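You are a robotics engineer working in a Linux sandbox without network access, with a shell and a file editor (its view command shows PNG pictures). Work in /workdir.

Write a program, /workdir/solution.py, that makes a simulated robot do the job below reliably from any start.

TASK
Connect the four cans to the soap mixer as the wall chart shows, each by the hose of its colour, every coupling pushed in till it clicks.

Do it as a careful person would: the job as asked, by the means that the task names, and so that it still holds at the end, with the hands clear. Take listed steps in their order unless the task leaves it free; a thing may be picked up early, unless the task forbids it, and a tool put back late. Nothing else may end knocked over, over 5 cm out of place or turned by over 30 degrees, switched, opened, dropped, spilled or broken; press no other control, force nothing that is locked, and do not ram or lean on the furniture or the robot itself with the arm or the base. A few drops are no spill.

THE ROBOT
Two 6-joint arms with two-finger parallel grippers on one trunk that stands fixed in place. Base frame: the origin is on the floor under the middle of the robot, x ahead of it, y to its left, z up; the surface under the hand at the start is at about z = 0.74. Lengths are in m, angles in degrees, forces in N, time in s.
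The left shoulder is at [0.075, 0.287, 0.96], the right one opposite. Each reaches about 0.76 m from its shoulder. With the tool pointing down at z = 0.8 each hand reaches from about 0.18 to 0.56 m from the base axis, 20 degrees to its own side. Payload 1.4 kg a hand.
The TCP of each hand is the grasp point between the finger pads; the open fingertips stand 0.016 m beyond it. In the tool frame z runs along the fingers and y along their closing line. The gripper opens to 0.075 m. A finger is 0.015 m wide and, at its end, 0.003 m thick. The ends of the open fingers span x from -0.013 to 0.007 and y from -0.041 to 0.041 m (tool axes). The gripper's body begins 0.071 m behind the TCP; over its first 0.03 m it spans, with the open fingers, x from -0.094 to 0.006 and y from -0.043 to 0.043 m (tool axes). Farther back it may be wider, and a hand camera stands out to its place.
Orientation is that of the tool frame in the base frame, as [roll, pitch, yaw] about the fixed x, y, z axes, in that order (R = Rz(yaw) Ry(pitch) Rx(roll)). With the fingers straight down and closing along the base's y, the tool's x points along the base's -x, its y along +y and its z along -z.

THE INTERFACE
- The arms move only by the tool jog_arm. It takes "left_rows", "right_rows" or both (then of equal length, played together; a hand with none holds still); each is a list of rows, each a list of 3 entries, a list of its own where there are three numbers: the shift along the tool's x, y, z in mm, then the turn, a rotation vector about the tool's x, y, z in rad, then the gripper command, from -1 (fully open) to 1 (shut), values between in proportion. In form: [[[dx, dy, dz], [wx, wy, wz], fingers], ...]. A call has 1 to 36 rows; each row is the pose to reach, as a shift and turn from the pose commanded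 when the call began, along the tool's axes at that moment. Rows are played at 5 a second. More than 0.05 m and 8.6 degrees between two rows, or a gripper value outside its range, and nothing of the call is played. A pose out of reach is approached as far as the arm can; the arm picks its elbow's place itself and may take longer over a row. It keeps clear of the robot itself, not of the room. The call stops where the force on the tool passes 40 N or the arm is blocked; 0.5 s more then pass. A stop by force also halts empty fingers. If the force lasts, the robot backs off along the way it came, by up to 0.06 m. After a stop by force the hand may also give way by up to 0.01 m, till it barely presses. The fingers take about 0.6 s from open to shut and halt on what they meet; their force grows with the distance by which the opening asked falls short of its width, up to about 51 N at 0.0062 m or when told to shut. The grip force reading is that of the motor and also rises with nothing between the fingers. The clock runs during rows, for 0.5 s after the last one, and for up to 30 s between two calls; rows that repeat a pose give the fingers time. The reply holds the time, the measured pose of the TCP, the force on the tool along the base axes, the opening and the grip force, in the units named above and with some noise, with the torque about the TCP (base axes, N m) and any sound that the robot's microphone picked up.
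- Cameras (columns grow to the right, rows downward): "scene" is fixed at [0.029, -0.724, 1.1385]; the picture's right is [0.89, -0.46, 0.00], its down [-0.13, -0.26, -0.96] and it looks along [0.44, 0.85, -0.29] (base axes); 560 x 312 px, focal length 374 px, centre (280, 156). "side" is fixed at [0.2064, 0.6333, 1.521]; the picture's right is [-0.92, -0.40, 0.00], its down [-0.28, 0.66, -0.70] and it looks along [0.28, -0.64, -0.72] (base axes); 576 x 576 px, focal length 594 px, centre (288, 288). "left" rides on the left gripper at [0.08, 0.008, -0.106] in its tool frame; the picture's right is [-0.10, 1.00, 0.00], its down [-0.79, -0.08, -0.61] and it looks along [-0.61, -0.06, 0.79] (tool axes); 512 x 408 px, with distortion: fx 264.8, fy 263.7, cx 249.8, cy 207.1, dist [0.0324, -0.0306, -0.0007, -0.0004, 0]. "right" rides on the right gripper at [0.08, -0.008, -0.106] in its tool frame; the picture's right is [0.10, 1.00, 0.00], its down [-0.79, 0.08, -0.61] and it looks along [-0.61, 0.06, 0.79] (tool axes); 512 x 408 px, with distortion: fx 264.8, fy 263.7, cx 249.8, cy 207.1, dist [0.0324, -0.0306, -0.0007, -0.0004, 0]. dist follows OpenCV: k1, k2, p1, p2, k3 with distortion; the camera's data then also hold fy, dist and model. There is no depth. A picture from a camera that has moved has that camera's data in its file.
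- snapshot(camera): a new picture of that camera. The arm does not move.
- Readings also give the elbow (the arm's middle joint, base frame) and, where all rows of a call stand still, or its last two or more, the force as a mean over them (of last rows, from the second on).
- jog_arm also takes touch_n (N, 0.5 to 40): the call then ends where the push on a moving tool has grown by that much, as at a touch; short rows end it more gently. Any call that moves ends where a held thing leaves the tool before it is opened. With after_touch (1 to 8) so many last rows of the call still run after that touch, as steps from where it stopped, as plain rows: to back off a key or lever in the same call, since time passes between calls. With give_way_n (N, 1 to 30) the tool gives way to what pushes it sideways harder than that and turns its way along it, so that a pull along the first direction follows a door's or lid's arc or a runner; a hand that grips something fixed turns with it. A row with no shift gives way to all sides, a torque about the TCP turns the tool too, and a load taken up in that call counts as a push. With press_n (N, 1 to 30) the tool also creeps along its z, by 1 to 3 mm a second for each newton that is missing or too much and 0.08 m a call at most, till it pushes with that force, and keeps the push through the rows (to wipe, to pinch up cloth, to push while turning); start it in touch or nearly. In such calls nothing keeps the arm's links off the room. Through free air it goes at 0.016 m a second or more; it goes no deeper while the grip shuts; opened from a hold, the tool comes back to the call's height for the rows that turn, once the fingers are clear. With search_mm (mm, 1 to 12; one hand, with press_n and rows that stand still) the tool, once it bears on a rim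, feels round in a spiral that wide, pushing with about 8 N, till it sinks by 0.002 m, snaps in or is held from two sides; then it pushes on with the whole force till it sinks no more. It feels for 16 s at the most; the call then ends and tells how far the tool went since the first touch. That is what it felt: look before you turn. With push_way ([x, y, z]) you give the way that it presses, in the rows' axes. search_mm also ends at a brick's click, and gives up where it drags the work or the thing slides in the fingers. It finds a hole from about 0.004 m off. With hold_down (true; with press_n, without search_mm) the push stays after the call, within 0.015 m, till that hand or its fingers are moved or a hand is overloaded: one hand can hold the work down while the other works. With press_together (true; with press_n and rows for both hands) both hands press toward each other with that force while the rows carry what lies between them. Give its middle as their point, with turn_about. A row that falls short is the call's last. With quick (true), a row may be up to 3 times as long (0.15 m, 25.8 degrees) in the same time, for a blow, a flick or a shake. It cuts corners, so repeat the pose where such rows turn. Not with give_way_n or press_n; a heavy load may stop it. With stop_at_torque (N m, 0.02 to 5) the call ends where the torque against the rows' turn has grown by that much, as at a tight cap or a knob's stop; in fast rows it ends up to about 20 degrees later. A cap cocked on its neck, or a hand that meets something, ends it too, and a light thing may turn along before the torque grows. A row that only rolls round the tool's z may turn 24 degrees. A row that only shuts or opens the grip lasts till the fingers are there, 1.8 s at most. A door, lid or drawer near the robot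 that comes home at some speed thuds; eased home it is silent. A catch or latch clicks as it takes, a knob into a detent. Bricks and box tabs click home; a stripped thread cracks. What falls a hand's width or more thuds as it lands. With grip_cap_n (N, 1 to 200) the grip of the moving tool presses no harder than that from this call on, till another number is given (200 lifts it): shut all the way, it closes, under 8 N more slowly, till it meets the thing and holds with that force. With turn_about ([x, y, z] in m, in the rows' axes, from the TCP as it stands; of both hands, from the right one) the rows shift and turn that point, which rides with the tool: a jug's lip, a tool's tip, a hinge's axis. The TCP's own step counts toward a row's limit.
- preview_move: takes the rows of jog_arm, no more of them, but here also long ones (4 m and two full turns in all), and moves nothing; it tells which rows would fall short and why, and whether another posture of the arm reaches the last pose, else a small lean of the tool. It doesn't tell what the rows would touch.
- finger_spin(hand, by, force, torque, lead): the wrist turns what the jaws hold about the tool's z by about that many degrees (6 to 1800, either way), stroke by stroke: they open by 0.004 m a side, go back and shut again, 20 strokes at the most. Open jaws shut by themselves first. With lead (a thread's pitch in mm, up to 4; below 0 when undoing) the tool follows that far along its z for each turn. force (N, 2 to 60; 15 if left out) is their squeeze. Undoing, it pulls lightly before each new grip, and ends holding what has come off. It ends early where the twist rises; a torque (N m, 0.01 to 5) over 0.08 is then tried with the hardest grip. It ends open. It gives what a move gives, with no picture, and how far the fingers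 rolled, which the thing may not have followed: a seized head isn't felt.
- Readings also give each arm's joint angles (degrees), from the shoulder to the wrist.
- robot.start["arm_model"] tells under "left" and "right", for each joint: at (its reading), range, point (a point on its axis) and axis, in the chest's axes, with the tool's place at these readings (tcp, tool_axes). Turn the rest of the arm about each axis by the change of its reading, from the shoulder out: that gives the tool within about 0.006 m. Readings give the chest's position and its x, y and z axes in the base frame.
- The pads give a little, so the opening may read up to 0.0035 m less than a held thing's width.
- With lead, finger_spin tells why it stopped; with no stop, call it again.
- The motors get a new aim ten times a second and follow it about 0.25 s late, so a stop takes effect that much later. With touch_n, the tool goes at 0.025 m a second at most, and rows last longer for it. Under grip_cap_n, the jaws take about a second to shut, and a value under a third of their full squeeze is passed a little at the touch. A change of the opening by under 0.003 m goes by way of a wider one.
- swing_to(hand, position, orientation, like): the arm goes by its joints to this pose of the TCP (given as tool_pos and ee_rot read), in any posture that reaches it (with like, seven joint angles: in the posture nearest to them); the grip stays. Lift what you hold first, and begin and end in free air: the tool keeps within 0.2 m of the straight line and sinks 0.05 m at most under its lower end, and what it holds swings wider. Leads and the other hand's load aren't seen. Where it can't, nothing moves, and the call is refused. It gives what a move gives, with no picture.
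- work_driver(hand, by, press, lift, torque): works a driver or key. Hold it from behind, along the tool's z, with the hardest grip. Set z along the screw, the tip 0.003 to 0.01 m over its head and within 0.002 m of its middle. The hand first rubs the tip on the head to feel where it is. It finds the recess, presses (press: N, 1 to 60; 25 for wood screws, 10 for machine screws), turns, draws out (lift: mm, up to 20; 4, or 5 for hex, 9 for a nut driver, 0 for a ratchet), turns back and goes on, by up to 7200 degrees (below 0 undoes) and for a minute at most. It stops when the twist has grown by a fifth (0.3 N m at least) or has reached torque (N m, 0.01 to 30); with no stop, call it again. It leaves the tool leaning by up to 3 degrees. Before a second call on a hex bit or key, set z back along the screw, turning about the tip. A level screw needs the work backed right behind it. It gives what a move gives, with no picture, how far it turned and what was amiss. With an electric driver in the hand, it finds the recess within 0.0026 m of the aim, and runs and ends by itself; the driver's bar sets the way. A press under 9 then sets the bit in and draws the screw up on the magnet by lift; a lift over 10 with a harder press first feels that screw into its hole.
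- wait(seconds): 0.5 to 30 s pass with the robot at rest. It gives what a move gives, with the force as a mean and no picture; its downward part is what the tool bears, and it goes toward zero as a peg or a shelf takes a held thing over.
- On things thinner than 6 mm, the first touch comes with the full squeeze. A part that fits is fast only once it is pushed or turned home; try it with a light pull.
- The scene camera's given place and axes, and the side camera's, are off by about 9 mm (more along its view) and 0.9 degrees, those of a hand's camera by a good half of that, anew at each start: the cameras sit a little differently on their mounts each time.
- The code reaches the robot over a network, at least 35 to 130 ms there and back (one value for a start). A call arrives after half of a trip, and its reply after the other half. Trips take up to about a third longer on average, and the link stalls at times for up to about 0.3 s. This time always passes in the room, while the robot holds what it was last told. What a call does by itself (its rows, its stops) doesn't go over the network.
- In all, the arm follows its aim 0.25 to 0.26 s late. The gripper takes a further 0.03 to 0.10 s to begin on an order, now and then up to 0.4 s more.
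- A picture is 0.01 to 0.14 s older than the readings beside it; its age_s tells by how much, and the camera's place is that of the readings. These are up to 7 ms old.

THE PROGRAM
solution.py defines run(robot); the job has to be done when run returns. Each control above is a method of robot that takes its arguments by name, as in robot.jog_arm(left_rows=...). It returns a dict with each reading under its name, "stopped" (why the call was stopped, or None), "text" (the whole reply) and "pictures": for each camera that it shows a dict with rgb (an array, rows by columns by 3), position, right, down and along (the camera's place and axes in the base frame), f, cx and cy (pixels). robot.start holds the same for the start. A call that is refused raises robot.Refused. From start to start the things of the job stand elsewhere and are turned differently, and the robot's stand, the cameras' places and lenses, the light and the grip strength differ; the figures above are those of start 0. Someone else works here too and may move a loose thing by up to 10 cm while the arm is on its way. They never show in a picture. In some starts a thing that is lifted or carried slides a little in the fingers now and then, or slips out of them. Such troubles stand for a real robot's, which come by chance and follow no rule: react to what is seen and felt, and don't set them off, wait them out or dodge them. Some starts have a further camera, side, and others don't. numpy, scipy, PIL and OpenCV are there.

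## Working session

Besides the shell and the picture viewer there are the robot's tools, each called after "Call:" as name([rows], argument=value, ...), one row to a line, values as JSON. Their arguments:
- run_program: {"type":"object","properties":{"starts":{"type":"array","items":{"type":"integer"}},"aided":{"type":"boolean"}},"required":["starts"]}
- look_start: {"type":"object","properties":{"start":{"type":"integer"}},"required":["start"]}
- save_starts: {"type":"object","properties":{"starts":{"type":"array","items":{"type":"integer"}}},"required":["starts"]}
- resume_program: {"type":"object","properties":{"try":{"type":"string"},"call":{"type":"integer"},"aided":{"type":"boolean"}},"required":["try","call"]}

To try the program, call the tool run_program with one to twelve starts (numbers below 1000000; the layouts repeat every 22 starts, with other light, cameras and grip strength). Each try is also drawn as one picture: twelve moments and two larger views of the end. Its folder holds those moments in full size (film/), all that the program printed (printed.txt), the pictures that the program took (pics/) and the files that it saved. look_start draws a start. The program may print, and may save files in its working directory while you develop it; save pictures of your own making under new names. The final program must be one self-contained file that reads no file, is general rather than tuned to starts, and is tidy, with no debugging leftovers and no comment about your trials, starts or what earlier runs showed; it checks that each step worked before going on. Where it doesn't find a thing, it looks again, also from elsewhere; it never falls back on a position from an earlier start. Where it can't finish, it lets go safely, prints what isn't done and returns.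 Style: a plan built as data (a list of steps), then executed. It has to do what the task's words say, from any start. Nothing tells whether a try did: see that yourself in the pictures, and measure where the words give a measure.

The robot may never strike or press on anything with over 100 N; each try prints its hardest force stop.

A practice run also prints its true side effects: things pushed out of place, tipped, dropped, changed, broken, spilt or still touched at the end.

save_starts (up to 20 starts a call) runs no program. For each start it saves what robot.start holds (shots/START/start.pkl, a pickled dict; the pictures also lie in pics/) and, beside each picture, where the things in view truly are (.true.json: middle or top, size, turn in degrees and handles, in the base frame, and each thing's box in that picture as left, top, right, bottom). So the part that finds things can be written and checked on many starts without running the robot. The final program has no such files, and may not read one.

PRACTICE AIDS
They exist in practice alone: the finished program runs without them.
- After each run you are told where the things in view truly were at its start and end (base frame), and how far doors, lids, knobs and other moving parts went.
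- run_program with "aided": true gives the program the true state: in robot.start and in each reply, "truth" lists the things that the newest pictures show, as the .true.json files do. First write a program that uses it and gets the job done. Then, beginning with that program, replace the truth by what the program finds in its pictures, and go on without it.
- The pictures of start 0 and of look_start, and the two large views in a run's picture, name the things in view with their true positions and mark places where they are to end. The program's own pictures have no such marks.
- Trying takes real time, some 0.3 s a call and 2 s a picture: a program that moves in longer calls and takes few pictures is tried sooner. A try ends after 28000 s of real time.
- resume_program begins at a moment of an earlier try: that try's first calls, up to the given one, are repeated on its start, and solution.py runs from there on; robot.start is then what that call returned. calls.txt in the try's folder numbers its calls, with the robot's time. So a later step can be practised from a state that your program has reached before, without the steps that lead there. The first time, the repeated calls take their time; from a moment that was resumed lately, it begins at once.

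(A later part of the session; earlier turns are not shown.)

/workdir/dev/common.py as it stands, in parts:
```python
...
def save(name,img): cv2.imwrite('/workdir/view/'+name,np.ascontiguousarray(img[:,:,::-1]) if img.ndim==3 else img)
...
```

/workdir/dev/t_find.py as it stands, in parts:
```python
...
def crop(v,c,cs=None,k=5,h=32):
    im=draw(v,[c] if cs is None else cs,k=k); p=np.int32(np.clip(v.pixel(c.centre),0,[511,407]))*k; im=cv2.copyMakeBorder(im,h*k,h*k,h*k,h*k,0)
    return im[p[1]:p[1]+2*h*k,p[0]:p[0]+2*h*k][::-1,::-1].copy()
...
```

```bash
cd /workdir && md5sum solution.py dev/final_v1.py && wc -c runs/023_*/printed.txt && ls runs/023_start1021 && wc -l solution.py
```

```text
3dcd0f4a1627dace70d384f081bfd4c3  solution.py
3dcd0f4a1627dace70d384f081bfd4c3  dev/final_v1.py
0 runs/023_start1021/printed.txt
0 runs/023_start1022/printed.txt
0 runs/023_start1023/printed.txt
0 runs/023_start1024/printed.txt
0 runs/023_start1025/printed.txt
0 runs/023_start1026/printed.txt
0 runs/023_start1027/printed.txt
0 total
calls.txt
film
film.png
pics
printed.txt
solution.py
1619 solution.py
```

View /workdir/runs/023_start1021/film.png

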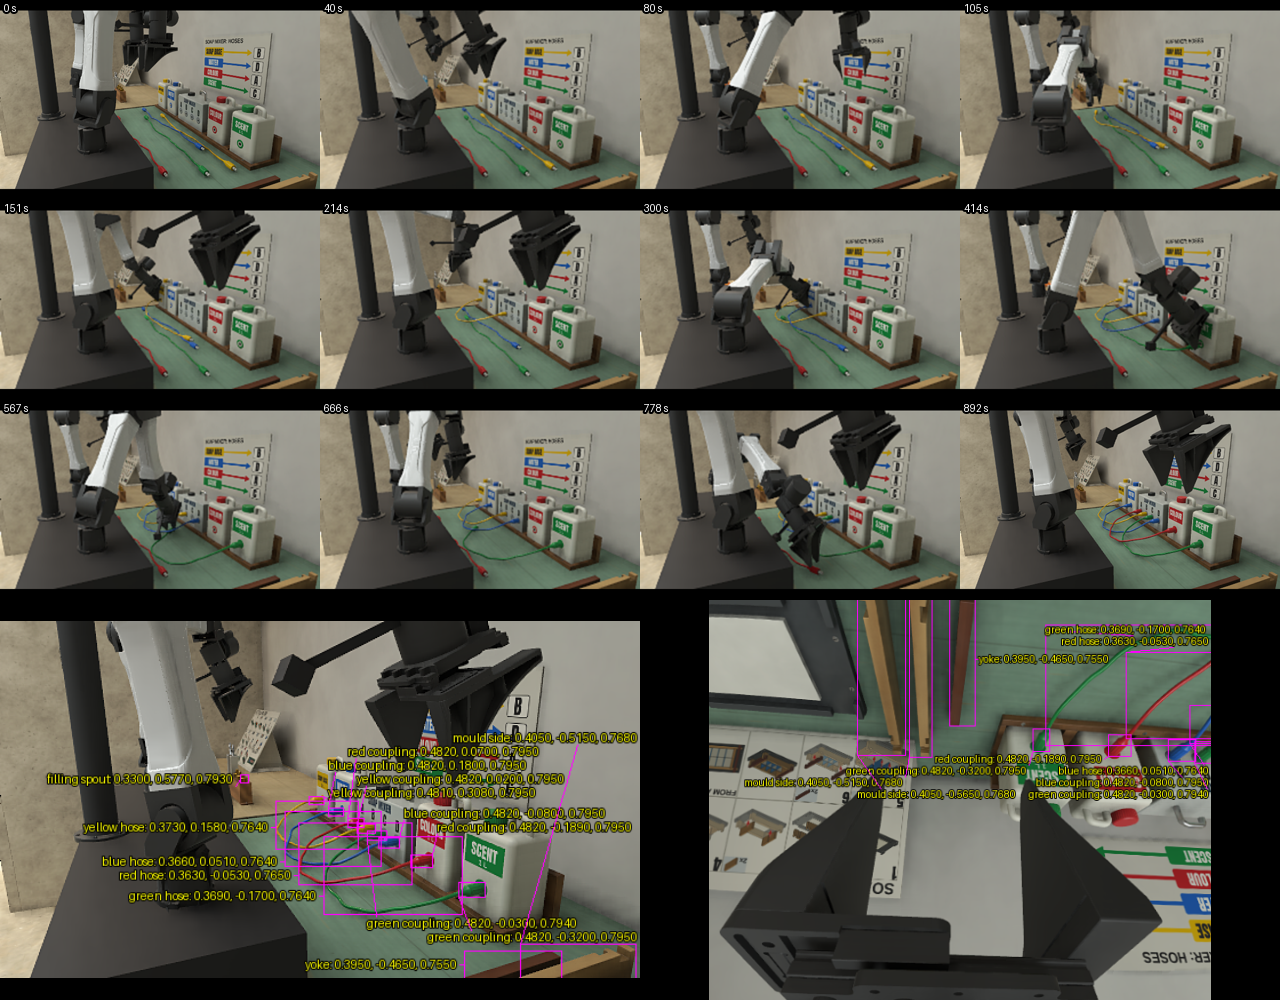

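View /workdir/runs/023_start1027/film.png

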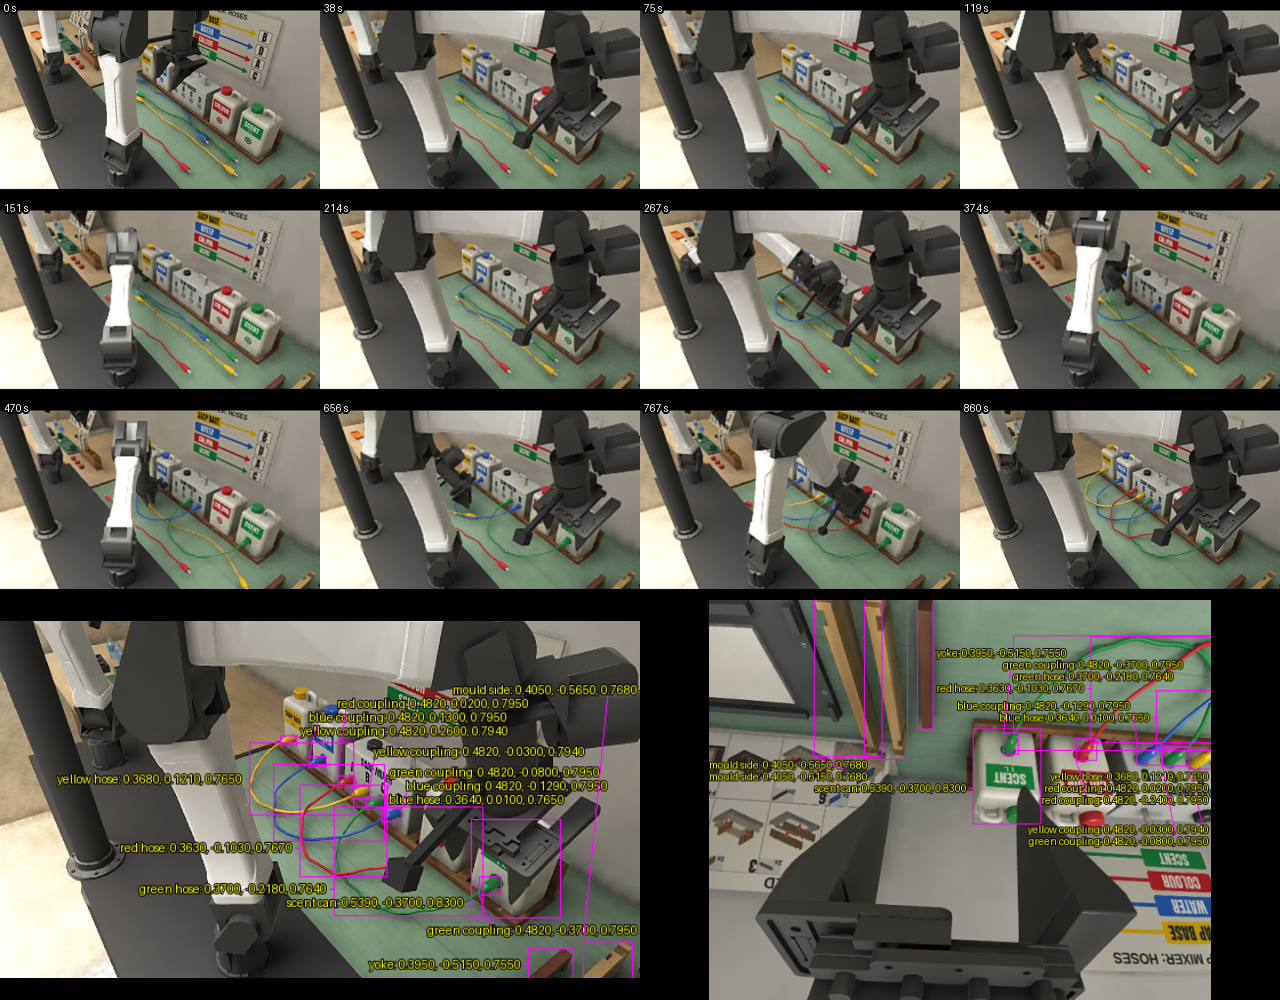

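Call:
run_program(starts=[1012,1013,1014,1015,1016,1017,1018,1019])

```text
start 1012: the program ran to its end; ended at 711 s after 481 calls; force stops 0; side effects: none; picture: runs/024_start1012/film.png
truly, at the start (base frame, m): yellow hose middle [0.36, -0.02, 0.744]; yellow coupling middle [0.35, 0.236, 0.749], turned 2.0 degrees; yellow coupling middle [0.369, -0.276, 0.749], turned -178.0 degrees; blue hose middle [0.495, 0.059, 0.744]; blue coupling middle [0.488, 0.315, 0.749], turned 1.0 degrees; blue coupling middle [0.502, -0.198, 0.749], turned -179.0 degrees; red hose middle [0.321, 0.04, 0.744]; red coupling middle [0.31, 0.297, 0.749], turned 3.0 degrees; red coupling middle [0.333, -0.216, 0.749], turned -177.0 degrees; green hose middle [0.407, 0.09, 0.744]; green coupling middle [0.419, 0.346, 0.749], turned -3.0 degrees; green coupling middle [0.395, -0.167, 0.749], turned 177.0 degrees; water can middle [0.587, 0.18, 0.83], turned -90.0 degrees; soap base can middle [0.587, 0.31, 0.83], turned -90.0 degrees; soap mixer middle [0.588, -0.005, 0.826], turned -90.0 degrees; colour can middle [0.588, -0.19, 0.83], turned -90.0 degrees
truly, at the end (base frame, m): yellow hose middle [0.418, 0.174, 0.766]; yellow coupling middle [0.532, 0.31, 0.795], turned -90.0 degrees; yellow coupling middle [0.532, 0.021, 0.795], turned -91.0 degrees; blue hose middle [0.415, 0.059, 0.765]; blue coupling middle [0.532, 0.18, 0.795], turned -90.0 degrees; blue coupling middle [0.532, -0.079, 0.795], turned -90.0 degrees; red hose middle [0.413, -0.053, 0.767]; red coupling middle [0.532, 0.07, 0.794], turned -90.0 degrees; red coupling middle [0.532, -0.19, 0.795], turned -90.0 degrees; green hose middle [0.419, -0.17, 0.763]; green coupling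 middle [0.531, -0.03, 0.794], turned -90.0 degrees; green coupling middle [0.532, -0.32, 0.795], turned -90.0 degrees; mould side middle [0.455, -0.515, 0.768], turned -180.0 degrees; yoke middle [0.445, -0.465, 0.755], turned -90.0 degrees; mould side middle [0.455, -0.565, 0.768], turned 0.0 degrees; filler column middle [0.38, 0.723, 0.831], turned -90.0 degrees

start 1013: the program ran to its end; ended at 685 s after 429 calls; force stops 0; side effects: none; picture: runs/024_start1013/film.png
truly, at the start (base frame, m): yellow hose middle [0.299, 0.112, 0.744]; yellow coupling middle [0.297, 0.369, 0.749], turned 1.0 degrees; yellow coupling middle [0.301, -0.144, 0.749], turned -179.0 degrees; blue hose middle [0.415, 0.127, 0.745]; blue coupling middle [0.438, 0.382, 0.749], turned -5.0 degrees; blue coupling middle [0.406, -0.128, 0.749], turned 177.0 degrees; red hose middle [0.224, 0.184, 0.744]; red coupling middle [0.225, 0.44, 0.749], turned 0.0 degrees; red coupling middle [0.224, -0.073, 0.749], turned 180.0 degrees; green hose middle [0.417, 0.22, 0.744]; green coupling middle [0.388, 0.472, 0.749], turned -1.0 degrees; green coupling middle [0.445, -0.033, 0.749], turned -175.0 degrees; yoke middle [0.395, -0.315, 0.755], turned -90.0 degrees; mould side middle [0.405, -0.365, 0.768], turned 180.0 degrees; mould side middle [0.405, -0.415, 0.768], turned 0.0 degrees; scent can middle [0.537, -0.17, 0.83], turned -90.0 degrees
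truly, at the end (base frame, m): yellow hose middle [0.367, 0.325, 0.766]; yellow coupling middle [0.481, 0.46, 0.795], turned -90.0 degrees; yellow coupling middle [0.481, 0.171, 0.794], turned -91.0 degrees; blue hose middle [0.365, 0.21, 0.763]; blue coupling middle [0.482, 0.33, 0.795], turned -90.0 degrees; blue coupling middle [0.482, 0.07, 0.795], turned -91.0 degrees; red hose middle [0.363, 0.098, 0.767]; red coupling middle [0.482, 0.219, 0.795], turned -88.0 degrees; red coupling middle [0.482, -0.039, 0.795], turned -91.0 degrees; green hose middle [0.369, -0.015, 0.766]; green coupling middle [0.482, 0.12, 0.795], turned -90.0 degrees; green coupling middle [0.481, -0.17, 0.795], turned -91.0 degrees; mould side middle [0.405, -0.415, 0.768], turned 0.0 degrees; yoke middle [0.26, -0.62, 0.755], turned 0.0 degrees; mould side middle [0.405, -0.365, 0.768], turned 180.0 degrees; yoke middle [0.395, -0.315, 0.755], turned -90.0 degrees

start 1014: the program ran to its end; ended at 577 s after 384 calls; force stops 0; side effects: none; picture: runs/024_start1014/film.png
truly, at the start (base frame, m): yellow hose middle [0.358, 0.122, 0.744]; yellow coupling middle [0.382, 0.377, 0.749], turned -5.0 degrees; yellow coupling middle [0.335, -0.134, 0.749], turned 175.0 degrees; blue hose middle [0.46, 0.092, 0.744]; blue coupling middle [0.478, 0.348, 0.749], turned -4.0 degrees; blue coupling middle [0.441, -0.163, 0.749], turned 176.0 degrees; red hose middle [0.304, 0.094, 0.744]; red coupling middle [0.325, 0.349, 0.749], turned -5.0 degrees; red coupling middle [0.282, -0.162, 0.749], turned 175.0 degrees; green hose middle [0.4, -0.039, 0.744]; green coupling middle [0.382, 0.216, 0.749], turned 4.0 degrees; green coupling middle [0.42, -0.295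, 0.749], turned -176.0 degrees; yoke middle [0.445, -0.415, 0.755], turned -90.0 degrees; scent can middle [0.587, -0.27, 0.83], turned -90.0 degrees; mould side middle [0.455, -0.465, 0.768], turned 180.0 degrees; mould side middle [0.455, -0.515, 0.768], turned 0.0 degrees
truly, at the end (base frame, m): yellow hose middle [0.418, 0.221, 0.766]; yellow coupling middle [0.532, 0.36, 0.795], turned -90.0 degrees; yellow coupling middle [0.532, 0.07, 0.795], turned -90.0 degrees; blue hose middle [0.414, 0.108, 0.765]; blue coupling middle [0.531, 0.23, 0.795], turned -90.0 degrees; blue coupling middle [0.532, -0.03, 0.795], turned -90.0 degrees; red hose middle [0.412, -0.002, 0.767]; red coupling middle [0.532, 0.12, 0.794], turned -90.0 degrees; red coupling middle [0.532, -0.139, 0.795], turned -91.0 degrees; green hose middle [0.419, -0.119, 0.763]; green coupling middle [0.531, 0.02, 0.794], turned -90.0 degrees; green coupling middle [0.532, -0.27, 0.794], turned -90.0 degrees; filling spout middle [0.38, 0.627, 0.793], turned -90.0 degrees; mould side middle [0.455, -0.465, 0.768], turned 180.0 degrees; filling spout middle [0.38, 0.675, 0.793], turned -90.0 degrees; mould side middle [0.455, -0.515, 0.768], turned 0.0 degrees

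start 1015: the program ran to its end; ended at 837 s after 553 calls; force stops 0; side effects: none; picture: runs/024_start1015/film.png
truly, at the start (base frame, m): yellow hose middle [0.299, -0.035, 0.744]; yellow coupling middle [0.294, 0.221, 0.749], turned 1.0 degrees; yellow coupling middle [0.304, -0.291, 0.749], turned -179.0 degrees; blue hose middle [0.438, -0.086, 0.744]; blue coupling middle [0.441, 0.171, 0.749], turned 8.0 degrees; blue coupling middle [0.434, -0.343, 0.749], turned -174.0 degrees; red hose middle [0.275, 0.079, 0.744]; red coupling middle [0.301, 0.335, 0.749], turned -6.0 degrees; red coupling middle [0.249, -0.176, 0.749], turned 174.0 degrees; green hose middle [0.373, 0.023, 0.744]; green coupling middle [0.386, 0.277, 0.749], turned -6.0 degrees; green coupling middle [0.381, -0.232, 0.749], turned 180.0 degrees; filling spout middle [0.33, 0.577, 0.793], turned -90.0 degrees; filling spout middle [0.33, 0.625, 0.793], turned -90.0 degrees; filling spout middle [0.33, 0.673, 0.793], turned -90.0 degrees; valve cap middle [0.255, 0.62, 0.75], turned -90.0 degrees
truly, at the end (base frame, m): yellow hose middle [0.377, 0.184, 0.763]; yellow coupling middle [0.482, 0.31, 0.795], turned -90.0 degrees; yellow coupling middle [0.482, 0.02, 0.795], turned -91.0 degrees; blue hose middle [0.394, 0.077, 0.769]; blue coupling middle [0.482, 0.18, 0.795], turned -90.0 degrees; blue coupling middle [0.482, -0.08, 0.795], turned -90.0 degrees; red hose middle [0.363, -0.052, 0.764]; red coupling middle [0.482, 0.07, 0.794], turned -90.0 degrees; red coupling middle [0.482, -0.19, 0.794], turned -91.0 degrees; green hose middle [0.37, -0.168, 0.763]; green coupling middle [0.481, -0.03, 0.795], turned -90.0 degrees; green coupling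 middle [0.482, -0.32, 0.795], turned -90.0 degrees; mould side middle [0.405, -0.515, 0.768], turned 180.0 degrees; yoke middle [0.395, -0.465, 0.755], turned -90.0 degrees; mould side middle [0.405, -0.565, 0.768], turned 0.0 degrees; scent can middle [0.538, -0.32, 0.83], turned -90.0 degrees

start 1016: the program ran to its end; ended at 713 s after 478 calls; force stops 0; side effects: none; picture: runs/024_start1016/film.png
truly, at the start (base frame, m): yellow hose middle [0.394, 0.187, 0.744]; yellow coupling middle [0.431, 0.441, 0.749], turned -8.0 degrees; yellow coupling middle [0.357, -0.067, 0.749], turned 172.0 degrees; blue hose middle [0.486, 0.063, 0.744]; blue coupling middle [0.473, 0.319, 0.749], turned 2.0 degrees; blue coupling middle [0.501, -0.193, 0.749], turned -176.0 degrees; red hose middle [0.312, 0.129, 0.744]; red coupling middle [0.307, 0.386, 0.749], turned 1.0 degrees; red coupling middle [0.318, -0.127, 0.749], turned -179.0 degrees; green hose middle [0.447, 0.182, 0.744]; green coupling middle [0.481, 0.436, 0.749], turned -8.0 degrees; green coupling middle [0.413, -0.073, 0.749], turned 172.0 degrees; yoke middle [0.445, -0.365, 0.755], turned -90.0 degrees; mould side middle [0.455, -0.415, 0.768], turned 180.0 degrees; mould side middle [0.455, -0.465, 0.768], turned 0.0 degrees; scent can middle [0.587, -0.22, 0.83], turned -90.0 degrees
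truly, at the end (base frame, m): yellow hose middle [0.418, 0.274, 0.767]; yellow coupling middle [0.532, 0.41, 0.795], turned -90.0 degrees; yellow coupling middle [0.532, 0.12, 0.795], turned -90.0 degrees; blue hose middle [0.414, 0.159, 0.765]; blue coupling middle [0.532, 0.28, 0.795], turned -90.0 degrees; blue coupling middle [0.531, 0.02, 0.795], turned -90.0 degrees; red hose middle [0.412, 0.049, 0.767]; red coupling middle [0.532, 0.17, 0.795], turned -89.0 degrees; red coupling middle [0.531, -0.09, 0.795], turned -91.0 degrees; green hose middle [0.419, -0.069, 0.764]; green coupling middle [0.531, 0.07, 0.795], turned -90.0 degrees; green coupling middle [0.531, -0.22, 0.795], turned -90.0 degrees; mould side middle [0.455, -0.465, 0.768], turned 0.0 degrees; filling spout middle [0.38, 0.677, 0.793], turned -90.0 degrees; mould side middle [0.455, -0.415, 0.768], turned 180.0 degrees; yoke middle [0.31, -0.67, 0.755], turned 0.0 degrees

start 1017: the program ran to its end; ended at 560 s after 383 calls; force stops 0; side effects: none; picture: runs/024_start1017/film.png
truly, at the start (base frame, m): yellow hose middle [0.306, 0.053, 0.744]; yellow coupling middle [0.301, 0.31, 0.749], turned 1.0 degrees; yellow coupling middle [0.312, -0.203, 0.749], turned -179.0 degrees; blue hose middle [0.41, 0.01, 0.744]; blue coupling middle [0.404, 0.267, 0.749], turned 1.0 degrees; blue coupling middle [0.416, -0.246, 0.749], turned -179.0 degrees; red hose middle [0.258, -0.023, 0.744]; red coupling middle [0.258, 0.234, 0.749], turned 0.0 degrees; red coupling middle [0.259, -0.279, 0.749], turned -180.0 degrees; green hose middle [0.373, 0.139, 0.744]; green coupling middle [0.384, 0.395, 0.749], turned -2.0 degrees; green coupling middle [0.362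, -0.118, 0.749], turned 178.0 degrees; scent can middle [0.537, -0.27, 0.83], turned -90.0 degrees; yoke middle [0.395, -0.415, 0.755], turned -90.0 degrees; mould side middle [0.405, -0.465, 0.768], turned 180.0 degrees; colour can middle [0.537, -0.14, 0.83], turned -90.0 degrees
truly, at the end (base frame, m): yellow hose middle [0.368, 0.221, 0.766]; yellow coupling middle [0.482, 0.359, 0.795], turned -90.0 degrees; yellow coupling middle [0.482, 0.07, 0.795], turned -90.0 degrees; blue hose middle [0.364, 0.108, 0.764]; blue coupling middle [0.482, 0.23, 0.794], turned -89.0 degrees; blue coupling middle [0.482, -0.03, 0.795], turned -90.0 degrees; red hose middle [0.363, -0.002, 0.766]; red coupling middle [0.482, 0.12, 0.795], turned -90.0 degrees; red coupling middle [0.482, -0.139, 0.794], turned -91.0 degrees; green hose middle [0.369, -0.118, 0.763]; green coupling middle [0.482, 0.02, 0.794], turned -90.0 degrees; green coupling middle [0.481, -0.27, 0.795], turned -90.0 degrees; filling spout middle [0.33, 0.627, 0.793], turned -90.0 degrees; mould side middle [0.405, -0.465, 0.768], turned 180.0 degrees; mould side middle [0.405, -0.515, 0.768], turned 0.0 degrees; yoke middle [0.395, -0.415, 0.755], turned -90.0 degrees

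start 1018: the program ran to its end; ended at 621 s after 412 calls; force stops 0; side effects: none; picture: runs/024_start1018/film.png
truly, at the start (base frame, m): yellow hose middle [0.281, 0.067, 0.744]; yellow coupling middle [0.246, 0.319, 0.749], turned 5.0 degrees; yellow coupling middle [0.316, -0.186, 0.749], turned -172.0 degrees; blue hose middle [0.433, 0.009, 0.744]; blue coupling middle [0.451, 0.265, 0.749], turned -4.0 degrees; blue coupling middle [0.414, -0.246, 0.749], turned 176.0 degrees; red hose middle [0.263, 0.023, 0.746]; red coupling middle [0.312, 0.274, 0.749], turned -7.0 degrees; red coupling middle [0.229, -0.232, 0.749], turned 174.0 degrees; green hose middle [0.356, -0.068, 0.744]; green coupling middle [0.327, 0.187, 0.749], turned 7.0 degrees; green coupling middle [0.387, -0.323, 0.749], turned -173.0 degrees; soap base can middle [0.537, 0.31, 0.83], turned -90.0 degrees; water can middle [0.537, 0.18, 0.83], turned -90.0 degrees; filling spout middle [0.33, 0.577, 0.793], turned -90.0 degrees; colour can middle [0.537, -0.19, 0.83], turned -90.0 degrees
truly, at the end (base frame, m): yellow hose middle [0.369, 0.163, 0.764]; yellow coupling middle [0.482, 0.31, 0.795], turned -89.0 degrees; yellow coupling middle [0.481, 0.02, 0.795], turned -91.0 degrees; blue hose middle [0.379, 0.074, 0.777]; blue coupling middle [0.482, 0.18, 0.795], turned -91.0 degrees; blue coupling middle [0.482, -0.08, 0.795], turned -90.0 degrees; red hose middle [0.367, -0.042, 0.764]; red coupling middle [0.482, 0.07, 0.795], turned -89.0 degrees; red coupling middle [0.482, -0.19, 0.794], turned -91.0 degrees; green hose middle [0.37, -0.168, 0.764]; green coupling middle [0.482, -0.03, 0.795], turned -90.0 degrees; green coupling middle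 [0.482, -0.32, 0.795], turned -90.0 degrees; filling spout middle [0.33, 0.577, 0.793], turned -90.0 degrees; mould side middle [0.405, -0.515, 0.768], turned 180.0 degrees; yoke middle [0.395, -0.465, 0.755], turned -90.0 degrees; mould side middle [0.405, -0.565, 0.768], turned 0.0 degrees

start 1019: the program ran to its end; ended at 628 s after 411 calls; force stops 0; side effects: none; picture: runs/024_start1019/film.png
truly, at the start (base frame, m): yellow hose middle [0.384, 0.138, 0.744]; yellow coupling middle [0.433, 0.389, 0.749], turned -5.0 degrees; yellow coupling middle [0.341, -0.116, 0.749], turned 170.0 degrees; blue hose middle [0.454, -0.037, 0.744]; blue coupling middle [0.497, 0.216, 0.749], turned -10.0 degrees; blue coupling middle [0.411, -0.29, 0.749], turned 170.0 degrees; red hose middle [0.295, 0.006, 0.744]; red coupling middle [0.294, 0.263, 0.749], turned 0.0 degrees; red coupling middle [0.297, -0.251, 0.749], turned -180.0 degrees; green hose middle [0.402, 0.172, 0.745]; green coupling middle [0.387, 0.423, 0.749], turned -7.0 degrees; green coupling middle [0.405, -0.077, 0.749], turned 166.0 degrees; yoke middle [0.445, -0.415, 0.755], turned -90.0 degrees; scent can middle [0.587, -0.27, 0.83], turned -90.0 degrees; mould side middle [0.455, -0.465, 0.768], turned 180.0 degrees; mould side middle [0.455, -0.515, 0.768], turned 0.0 degrees
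truly, at the end (base frame, m): yellow hose middle [0.418, 0.224, 0.766]; yellow coupling middle [0.532, 0.36, 0.794], turned -90.0 degrees; yellow coupling middle [0.532, 0.07, 0.795], turned -91.0 degrees; blue hose middle [0.414, 0.108, 0.764]; blue coupling middle [0.531, 0.23, 0.795], turned -90.0 degrees; blue coupling middle [0.532, -0.03, 0.795], turned -90.0 degrees; red hose middle [0.413, -0.002, 0.766]; red coupling middle [0.532, 0.12, 0.795], turned -89.0 degrees; red coupling middle [0.532, -0.139, 0.795], turned -91.0 degrees; green hose middle [0.419, -0.12, 0.763]; green coupling middle [0.532, 0.02, 0.795], turned -90.0 degrees; green coupling middle [0.532, -0.27, 0.795], turned -90.0 degrees; filling spout middle [0.38, 0.627, 0.793], turned -90.0 degrees; mould side middle [0.455, -0.465, 0.768], turned 180.0 degrees; filling spout middle [0.38, 0.675, 0.793], turned -90.0 degrees; mould side middle [0.455, -0.515, 0.768], turned 0.0 degrees
```

```bash
cd /workdir && md5sum solution.py && wc -c runs/024_*/printed.txt && python3 - <<'E'
from PIL import Image
import glob
fs=sorted(glob.glob('runs/024_*/film.png'))
W=Image.new('RGB',(1280,4*360))
for i,f in enumerate(fs):
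    im=Image.open(f).convert('RGB').crop((0,620,640,980))
    W.paste(im,((i%2)*640,(i//2)*360))
W.save('dev/ends_024.png')
fs=sorted(glob.glob('runs/023_*/film.png'))[1:6]
W=Image.new('RGB',(1280,3*360))
for i,f in enumerate(fs):
    im=Image.open(f).convert('RGB').crop((0,620,640,980))
    W.paste(im,((i%2)*640,(i//2)*360))
W.save('dev/ends_023.png')
E
head -5 runs/024_start1015/calls.txt; grep -c -i click runs/02[234]_*/calls.txt; grep -n -E "open\(|truth|imwrite|pickle|\.save\(" solution.py; grep -n "print(" solution.py
```

```text
3dcd0f4a1627dace70d384f081bfd4c3  solution.py
0 runs/024_start1012/printed.txt
0 runs/024_start1013/printed.txt
0 runs/024_start1014/printed.txt
0 runs/024_start1015/printed.txt
0 runs/024_start1016/printed.txt
0 runs/024_start1017/printed.txt
0 runs/024_start1018/printed.txt
0 runs/024_start1019/printed.txt
0 total
1 2.7 s jog_arm
2 6.0 s jog_arm
3 6.1 s snapshot
4 6.2 s snapshot
5 11.4 s jog_arm
runs/022_start1006/calls.txt:0
runs/022_start1007/calls.txt:0
runs/022_start1008/calls.txt:0
runs/022_start1009/calls.txt:0
runs/022_start1010/calls.txt:0
runs/022_start1011/calls.txt:0
runs/022_start1020/calls.txt:0
runs/023_start1021/calls.txt:0
runs/023_start1022/calls.txt:0
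runs/023_start1023/calls.txt:0
runs/023_start1024/calls.txt:0
runs/023_start1025/calls.txt:0
runs/023_start1026/calls.txt:0
runs/023_start1027/calls.txt:0
runs/024_start1012/calls.txt:0
runs/024_start1013/calls.txt:0
runs/024_start1014/calls.txt:0
runs/024_start1015/calls.txt:0
runs/024_start1016/calls.txt:0
runs/024_start1017/calls.txt:0
runs/024_start1018/calls.txt:0
runs/024_start1019/calls.txt:0
1619:        print(f"Not done: {what} ({why}).")
```

View /workdir/dev/ends_024.png

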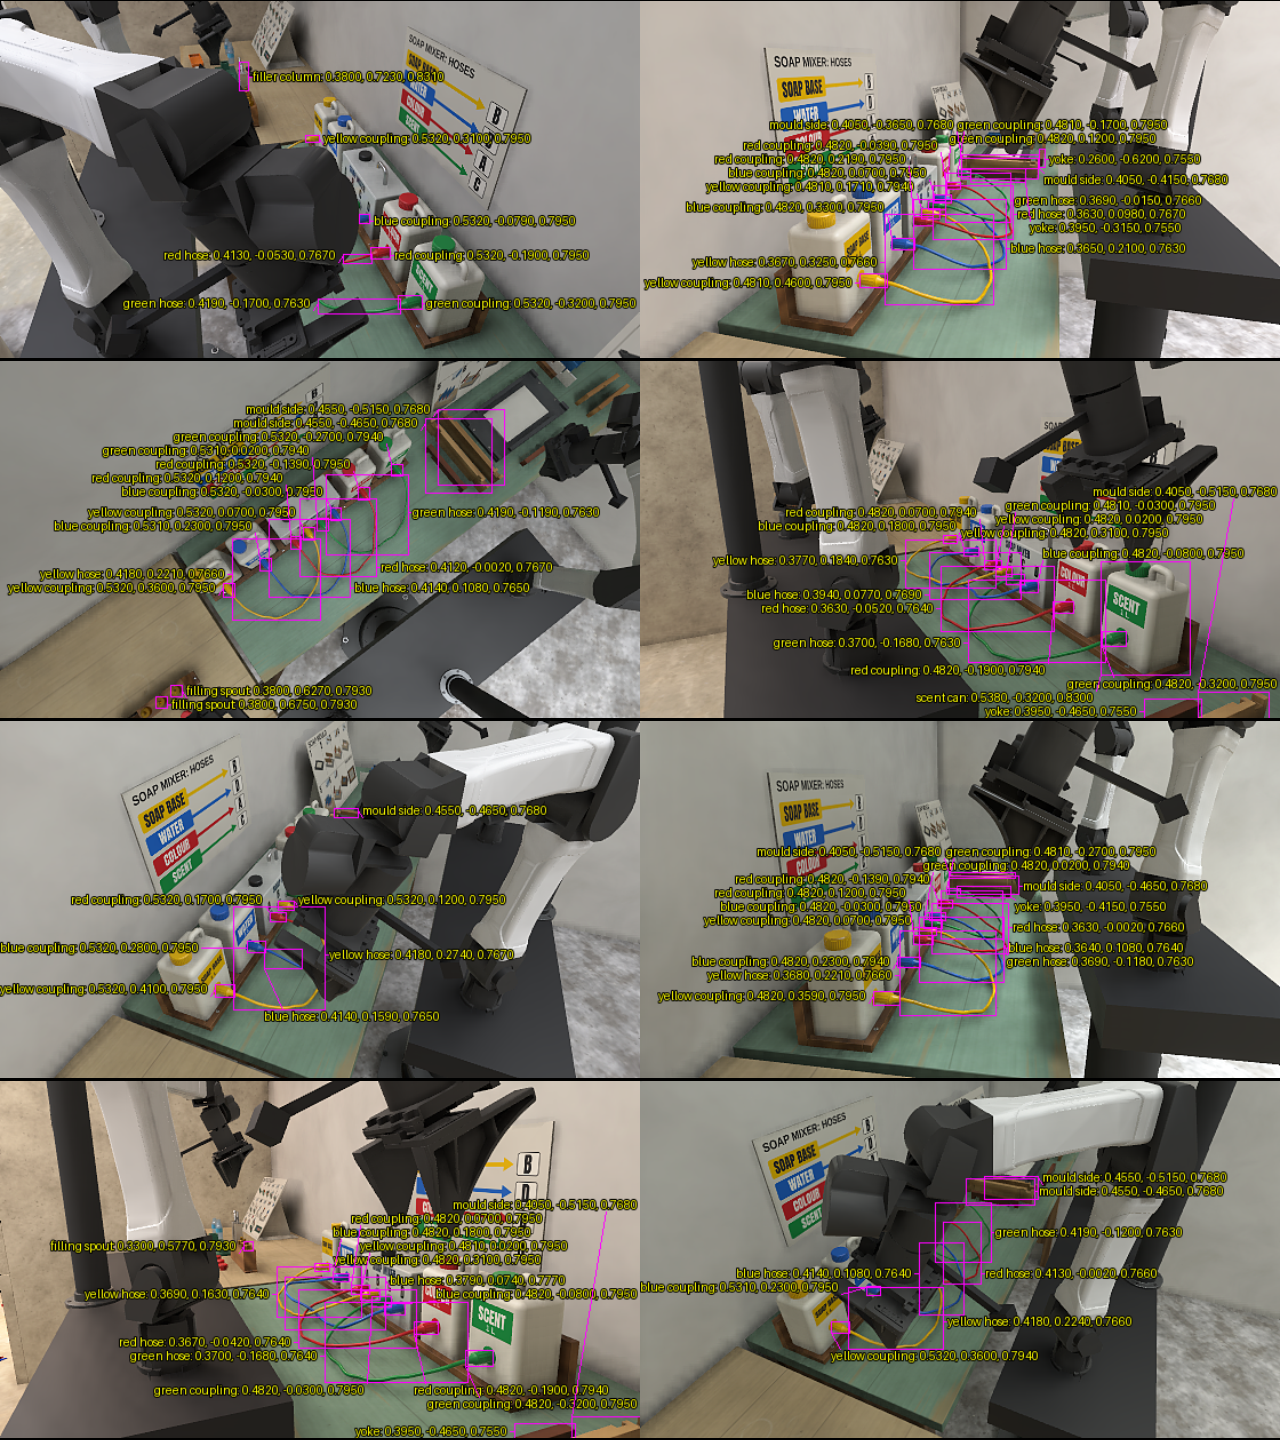

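View /workdir/dev/ends_023.png

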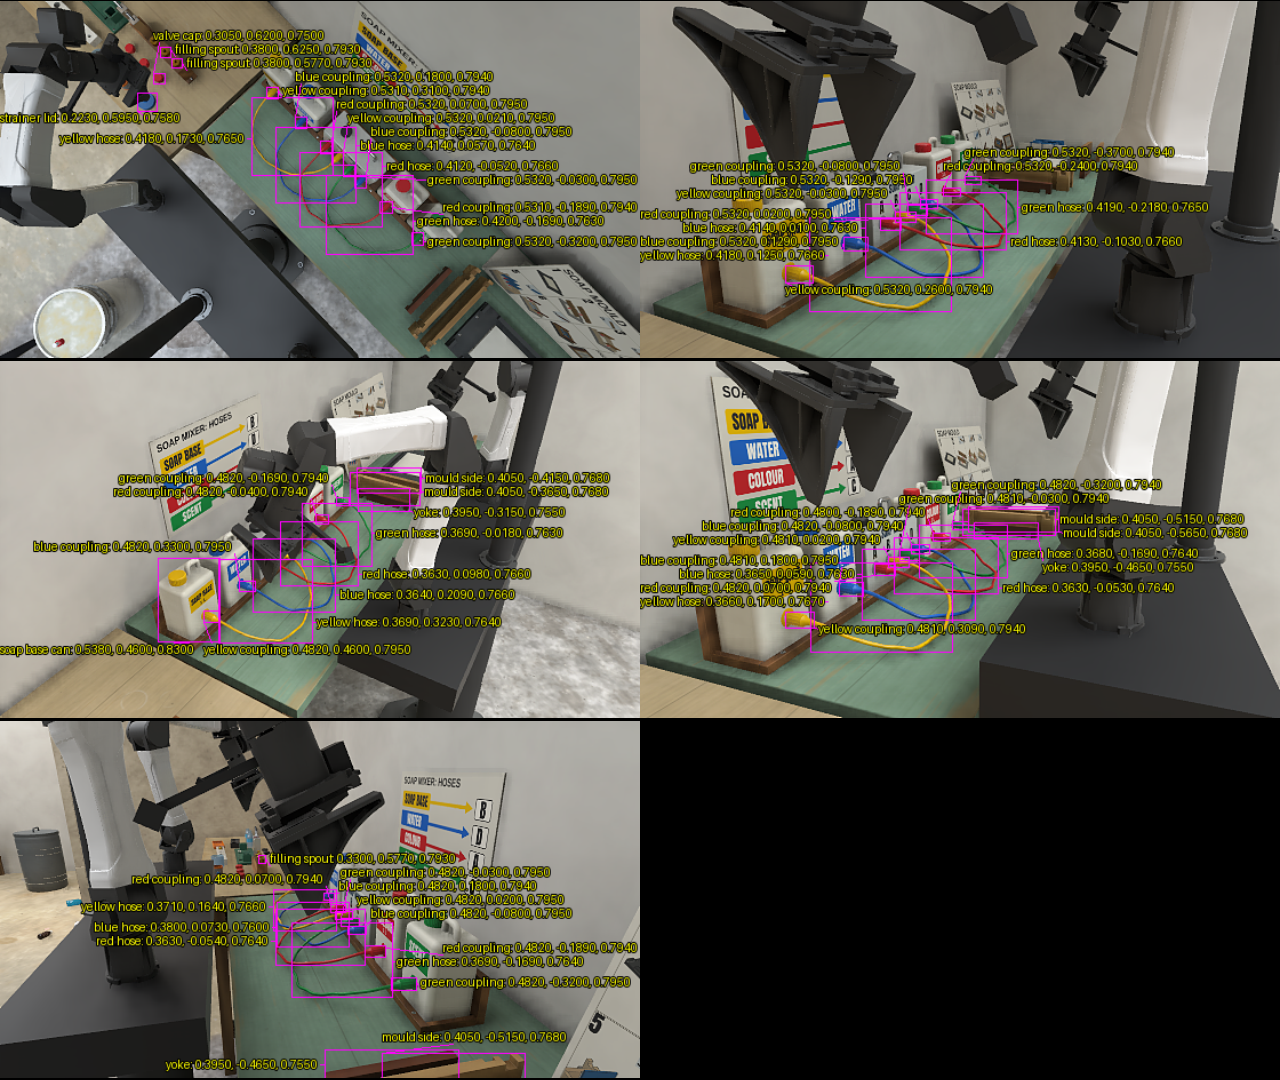

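```bash
cd /workdir && grep -n -i "click" solution.py; sed -n 1480,1619p solution.py
```

```text
1020:        self.asked, self.clicked = arm.joints(), False
1034:        self.clicked |= "snap" in str(reply.get("heard"))
1063:        """Pushes ever harder till the coupling clicks, then eases off; tells whether it clicked."""
1067:            if self.clicked or np.linalg.norm(self.arm.read("wrist_force")) > MOST_FORCE:
1070:        return self.clicked
1073:        """Plugs the coupling in. One that does not click is drawn out again, if it comes lightly."""
1441:        """Pushes the held coupling into a port till it clicks, and lets go."""
1455:        """Lets go of a coupling that is in its port, and checks that it has clicked."""
1457:        if probe.clicked:
1459:        if probe.clicked or probe.place()[0] > -0.002:
1461:        if not probe.clicked:
1462:            raise Failed(f"the {colour} coupling did not click")
        self.room.go(arm, arm.joints_for(shifted(pose, self.way_off(arm, pose, PLUG_HOLD))), 4 * RADIUS)
        arm.settle(pose, 0.0015, step=0.008)
        arm.grip(0.0)
        arm.held = PLUG_HOLD
        probe = Probe(arm, self.rack, axes)
        with suppress(Failed):
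            arm.check_grip()
            probe.push_home(probe.place())
        self.leave_port(probe, colour, port)
        return True

    def put_down(self):
        """Lowers what a hand still holds to the bench and lets go of it."""
        for arm in self.arms:
            if arm.held:
                x, _, z = self.rack.local(arm.pose()[0])
                with suppress(Failed):
                    if z > 0.03:
                        arm.shift(min(-0.11 - x, 0) * self.rack.inward, step=0.012)
                        arm.lower(shifted(arm.pose(), (0.025 - z) * UP))
                with suppress(Failed):
                    self.release(arm, 0.05 * UP)

    def connect(self, colour, port, side):
        """Plugs the hose's end on that side (1 left, -1 right) into a port, laying it elsewhere first if need be."""
        hint, troubles, draws, tangled = None, [], 0, False
        for _ in range(ATTEMPTS):
            if port in self.tried_ports and self.push_again(colour, port):
                return
            coupling = hint = self.locate(colour, port, side, hint)
            covered = draws < 2 and self.clutter(colour, coupling, (-0.016, 0.025), 0.017) > 0.06
            grasp = len(troubles) % 3 < 2 and self.plug_grasp(coupling, port) or self.any_grasp(coupling)
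            try:
                drawn = (tangled or covered or not grasp) and self.draw_out(coupling, colour)
                tangled = False
                if drawn:
                    hint, draws = drawn, draws + 1
                    continue
                if not grasp:
                    raise Failed(f"the {colour} coupling is out of reach")
                self.pick(grasp, coupling, colour)
                axes = self.plug_axes(grasp.arm, grasp.arm.held, port, leeway=4)
                if axes is not None:
                    self.plug(grasp.arm, axes, colour, port, side)
                    return
                hint, troubles = self.choose_spot(grasp.arm, colour, port, coupling), []
                self.used_spots[port].append(hint.centre)
                self.lay(grasp.arm, hint)
            except Failed as failure:
                troubles.append(failure)
                tangled = isinstance(failure, Tangled)
                if grasp and grasp.arm.held:
                    hint = None
                self.put_down()
        raise Failed(troubles[-1] if troubles else "it could not be taken in a way that fits the port")

    def seen_in_port(self, view, colour, port):
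        """The coupling of that colour that a view shows in a port, or None."""
        seat = self.rack.seat(port)
        if not view or not view.shows(seat.centre).all():
            return None
        fitted, quality = fit_coupling(view, colour, seat, (0.004, 0.004, 0.001, 0.02, 0.02), 0.01)
        return fitted if quality > 0.4 else None

    def inspect(self):
        """Looks whether the couplings are still in their ports, and forgets those that are not."""
        unseen = set(self.room.plugged)
        for (turn, tilt), port in itertools.product(((0, 5), (35, 20), (-35, 20)), sorted(unseen)):
            if port in unseen:
                target = self.rack.point(-0.02, 0.8 * PORT_Y[port], PORT_Z)
                view = self.view_bench(target, 0.3, self.rack.heading + turn * DEG, tilt * DEG)
                nearby = [other for other in unseen if abs(PORT_Y[other] - PORT_Y[port]) < 0.2]
                unseen -= {other for other in nearby if self.seen_in_port(view, self.room.plugged[other], other)}
        for port in unseen:
            del self.room.plugged[port]

    def clear_hands(self):
        self.put_down()
        for arm in self.arms:
            self.room.park(arm)


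# ---------------------------------------------------------------- the plan

ROUNDS = 3
# A step is (what it does, action, arguments).
PREPARATION = [("find the cans and the mixer", Job.find_rack, ()),
               ("read the wall chart", Job.read_chart, ()),
               ("look at the hoses", Job.order_hoses, ())]
INSPECTION = [("look whether all couplings are in place", Job.inspect, ())]
ENDING = [("take the hands away", Job.clear_hands, ())]


def hose_steps(job):
    """A step for each coupling that is not yet plugged in."""
    steps = []
    for colour in job.order:
        can = next(port for port, can_colour in job.can_colours.items() if can_colour == colour)
        side = np.sign(PORT_Y[can])
        for name, port, end in (("its can", can, side), ("the mixer", job.chart[colour], -side)):
            if port not in job.room.plugged:
                steps.append((f"plug the {colour} hose into {name}", Job.connect, (colour, port, end)))
    return steps


def execute(job, plan):
    """Carries out the steps; returns why each one that failed did so."""
    failures = {}
    for what, action, arguments in plan:
        try:
            action(job, *arguments)
        except (Failed, job.robot.Refused) as failure:
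            failures[what] = failure
            job.put_down()
    return failures


def connect_all(job):
    """Plugs in what is open and inspects it, round after round; returns what stays undone, and why."""
    failures = {}
    for _ in range(ROUNDS):
        failures = execute(job, hose_steps(job) + INSPECTION)
        failures = {**{what: "it is not seen in its port" for what, _, _ in hose_steps(job)}, **failures}
        if not failures:
            break
    return failures


def run(robot):
    """Finds the rack, reads the chart, connects the hoses and takes the hands away."""
    job = Job(robot)
    for step in PREPARATION:
        failures = execute(job, [step])
        if failures:
            failures["connect the hoses"] = "the preparation failed"
            break
    else:
        failures = connect_all(job)
    for what, why in {**failures, **execute(job, ENDING)}.items():
        print(f"Not done: {what} ({why}).")
```

```bash
cd /workdir && md5sum solution.py && sed -n 1438,1480p solution.py && grep -n "plugged" solution.py && ls runs/023_start1025/pics | tail -12; ls runs/023_start1025/film
```

```text
3dcd0f4a1627dace70d384f081bfd4c3  solution.py
                return

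    def plug(self, arm, axes, colour, port, side):
        """Pushes the held coupling into a port till it clicks, and lets go."""
        inward, mouth = self.rack.inward, self.find_mouth(arm, axes, port, side)
        self.measure_hold(arm, axes, colour, port, side)
        axes = self.plug_axes(arm, arm.held, port, leeway=6)
        if axes is None:
            raise Failed(f"the {colour} coupling sits askew in the fingers")
        arm.settle(plugging_pose(arm, arm.held, axes, mouth - 0.035 * inward), 0.005, step=0.01)
        arm.settle(plugging_pose(arm, arm.held, axes, mouth - 0.006 * inward - 0.001 * UP), 0.0015, step=0.006)
        probe = Probe(arm, self.rack, axes)
        self.tried_ports.add(port)
        probe.plug(self.rack.local(mouth))
        self.leave_port(probe, colour, port)

    def leave_port(self, probe, colour, port):
        """Lets go of a coupling that is in its port, and checks that it has clicked."""
        arm = probe.arm
        if probe.clicked:
            self.room.plugged[port] = colour
        if probe.clicked or probe.place()[0] > -0.002:
            self.release(arm, self.way_off(arm, arm.pose(), arm.held))
        if not probe.clicked:
            raise Failed(f"the {colour} coupling did not click")

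    def way_off(self, arm, pose, held):
        """The shift that takes the open fingers off a coupling in its port: up and, where there is room, back."""
        up = 0.035 * pose[1] @ held.frame(-UP)[:, 2]
        ways = [up + self.rack.axes @ [-0.02, aside, 0] for aside in (0, 0.015, -0.015, 0.03, -0.03)]
        return next((way for way in ways if self.room.reach_at_port(arm, shifted(pose, way), 0) is not None), up)

    def push_again(self, colour, port):
        """Pushes home a coupling that was left hanging in its port; tells whether there was one."""
        arm = next((arm for arm in self.nearest_arms(self.rack.port(port)) if self.serves(arm, port)), None)
        view = arm and self.view_bench(self.rack.seat(port).centre, 0.22, self.rack.heading, 15 * DEG, [arm])
        coupling = self.seen_in_port(view, colour, port)
        if not coupling:
            self.tried_ports.discard(port)
            return False
        axes = self.plug_axes(arm, PLUG_HOLD, port)
        pose = plugging_pose(arm, PLUG_HOLD, axes, coupling.along(NIPPLE_END))
        self.room.go(arm, arm.joints_for(shifted(pose, self.way_off(arm, pose, PLUG_HOLD))), 4 * RADIUS)
905:    """The rack, what is plugged into it, and the ways past them. One arm works while the other is parked."""
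909:        self.plugged = {}
917:                     for port in self.plugged]
1127:        return [port for port, plugged in self.room.plugged.items() if plugged == colour]
1184:        """The couplings of that colour in a view that are not plugged in."""
1195:        """Puts the hoses nearest the rack first, since plugged ones would bar the way to them."""
1203:        plugged = self.ports_with(colour)
1204:        expected = PORT_Y[plugged[0]] + 0.35 * side if plugged else 0.25 * side
1212:            if not plugged:
1458:            self.room.plugged[port] = colour
1546:        unseen = set(self.room.plugged)
1552:                unseen -= {other for other in nearby if self.seen_in_port(view, self.room.plugged[other], other)}
1554:            del self.room.plugged[port]
1574:    """A step for each coupling that is not yet plugged in."""
1580:            if port not in job.room.plugged:
522_left.json
522_left.png
525_left.json
525_left.png
528_left.json
528_left.png
545_left.json
545_left.png
547_left.json
547_left.png
551_right.json
551_right.png
00_0s.png
01_39s.png
02_69s.png
03_104s.png
04_144s.png
05_182s.png
06_253s.png
07_312s.png
08_433s.png
09_594s.png
10_659s.png
11_759s.png
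```

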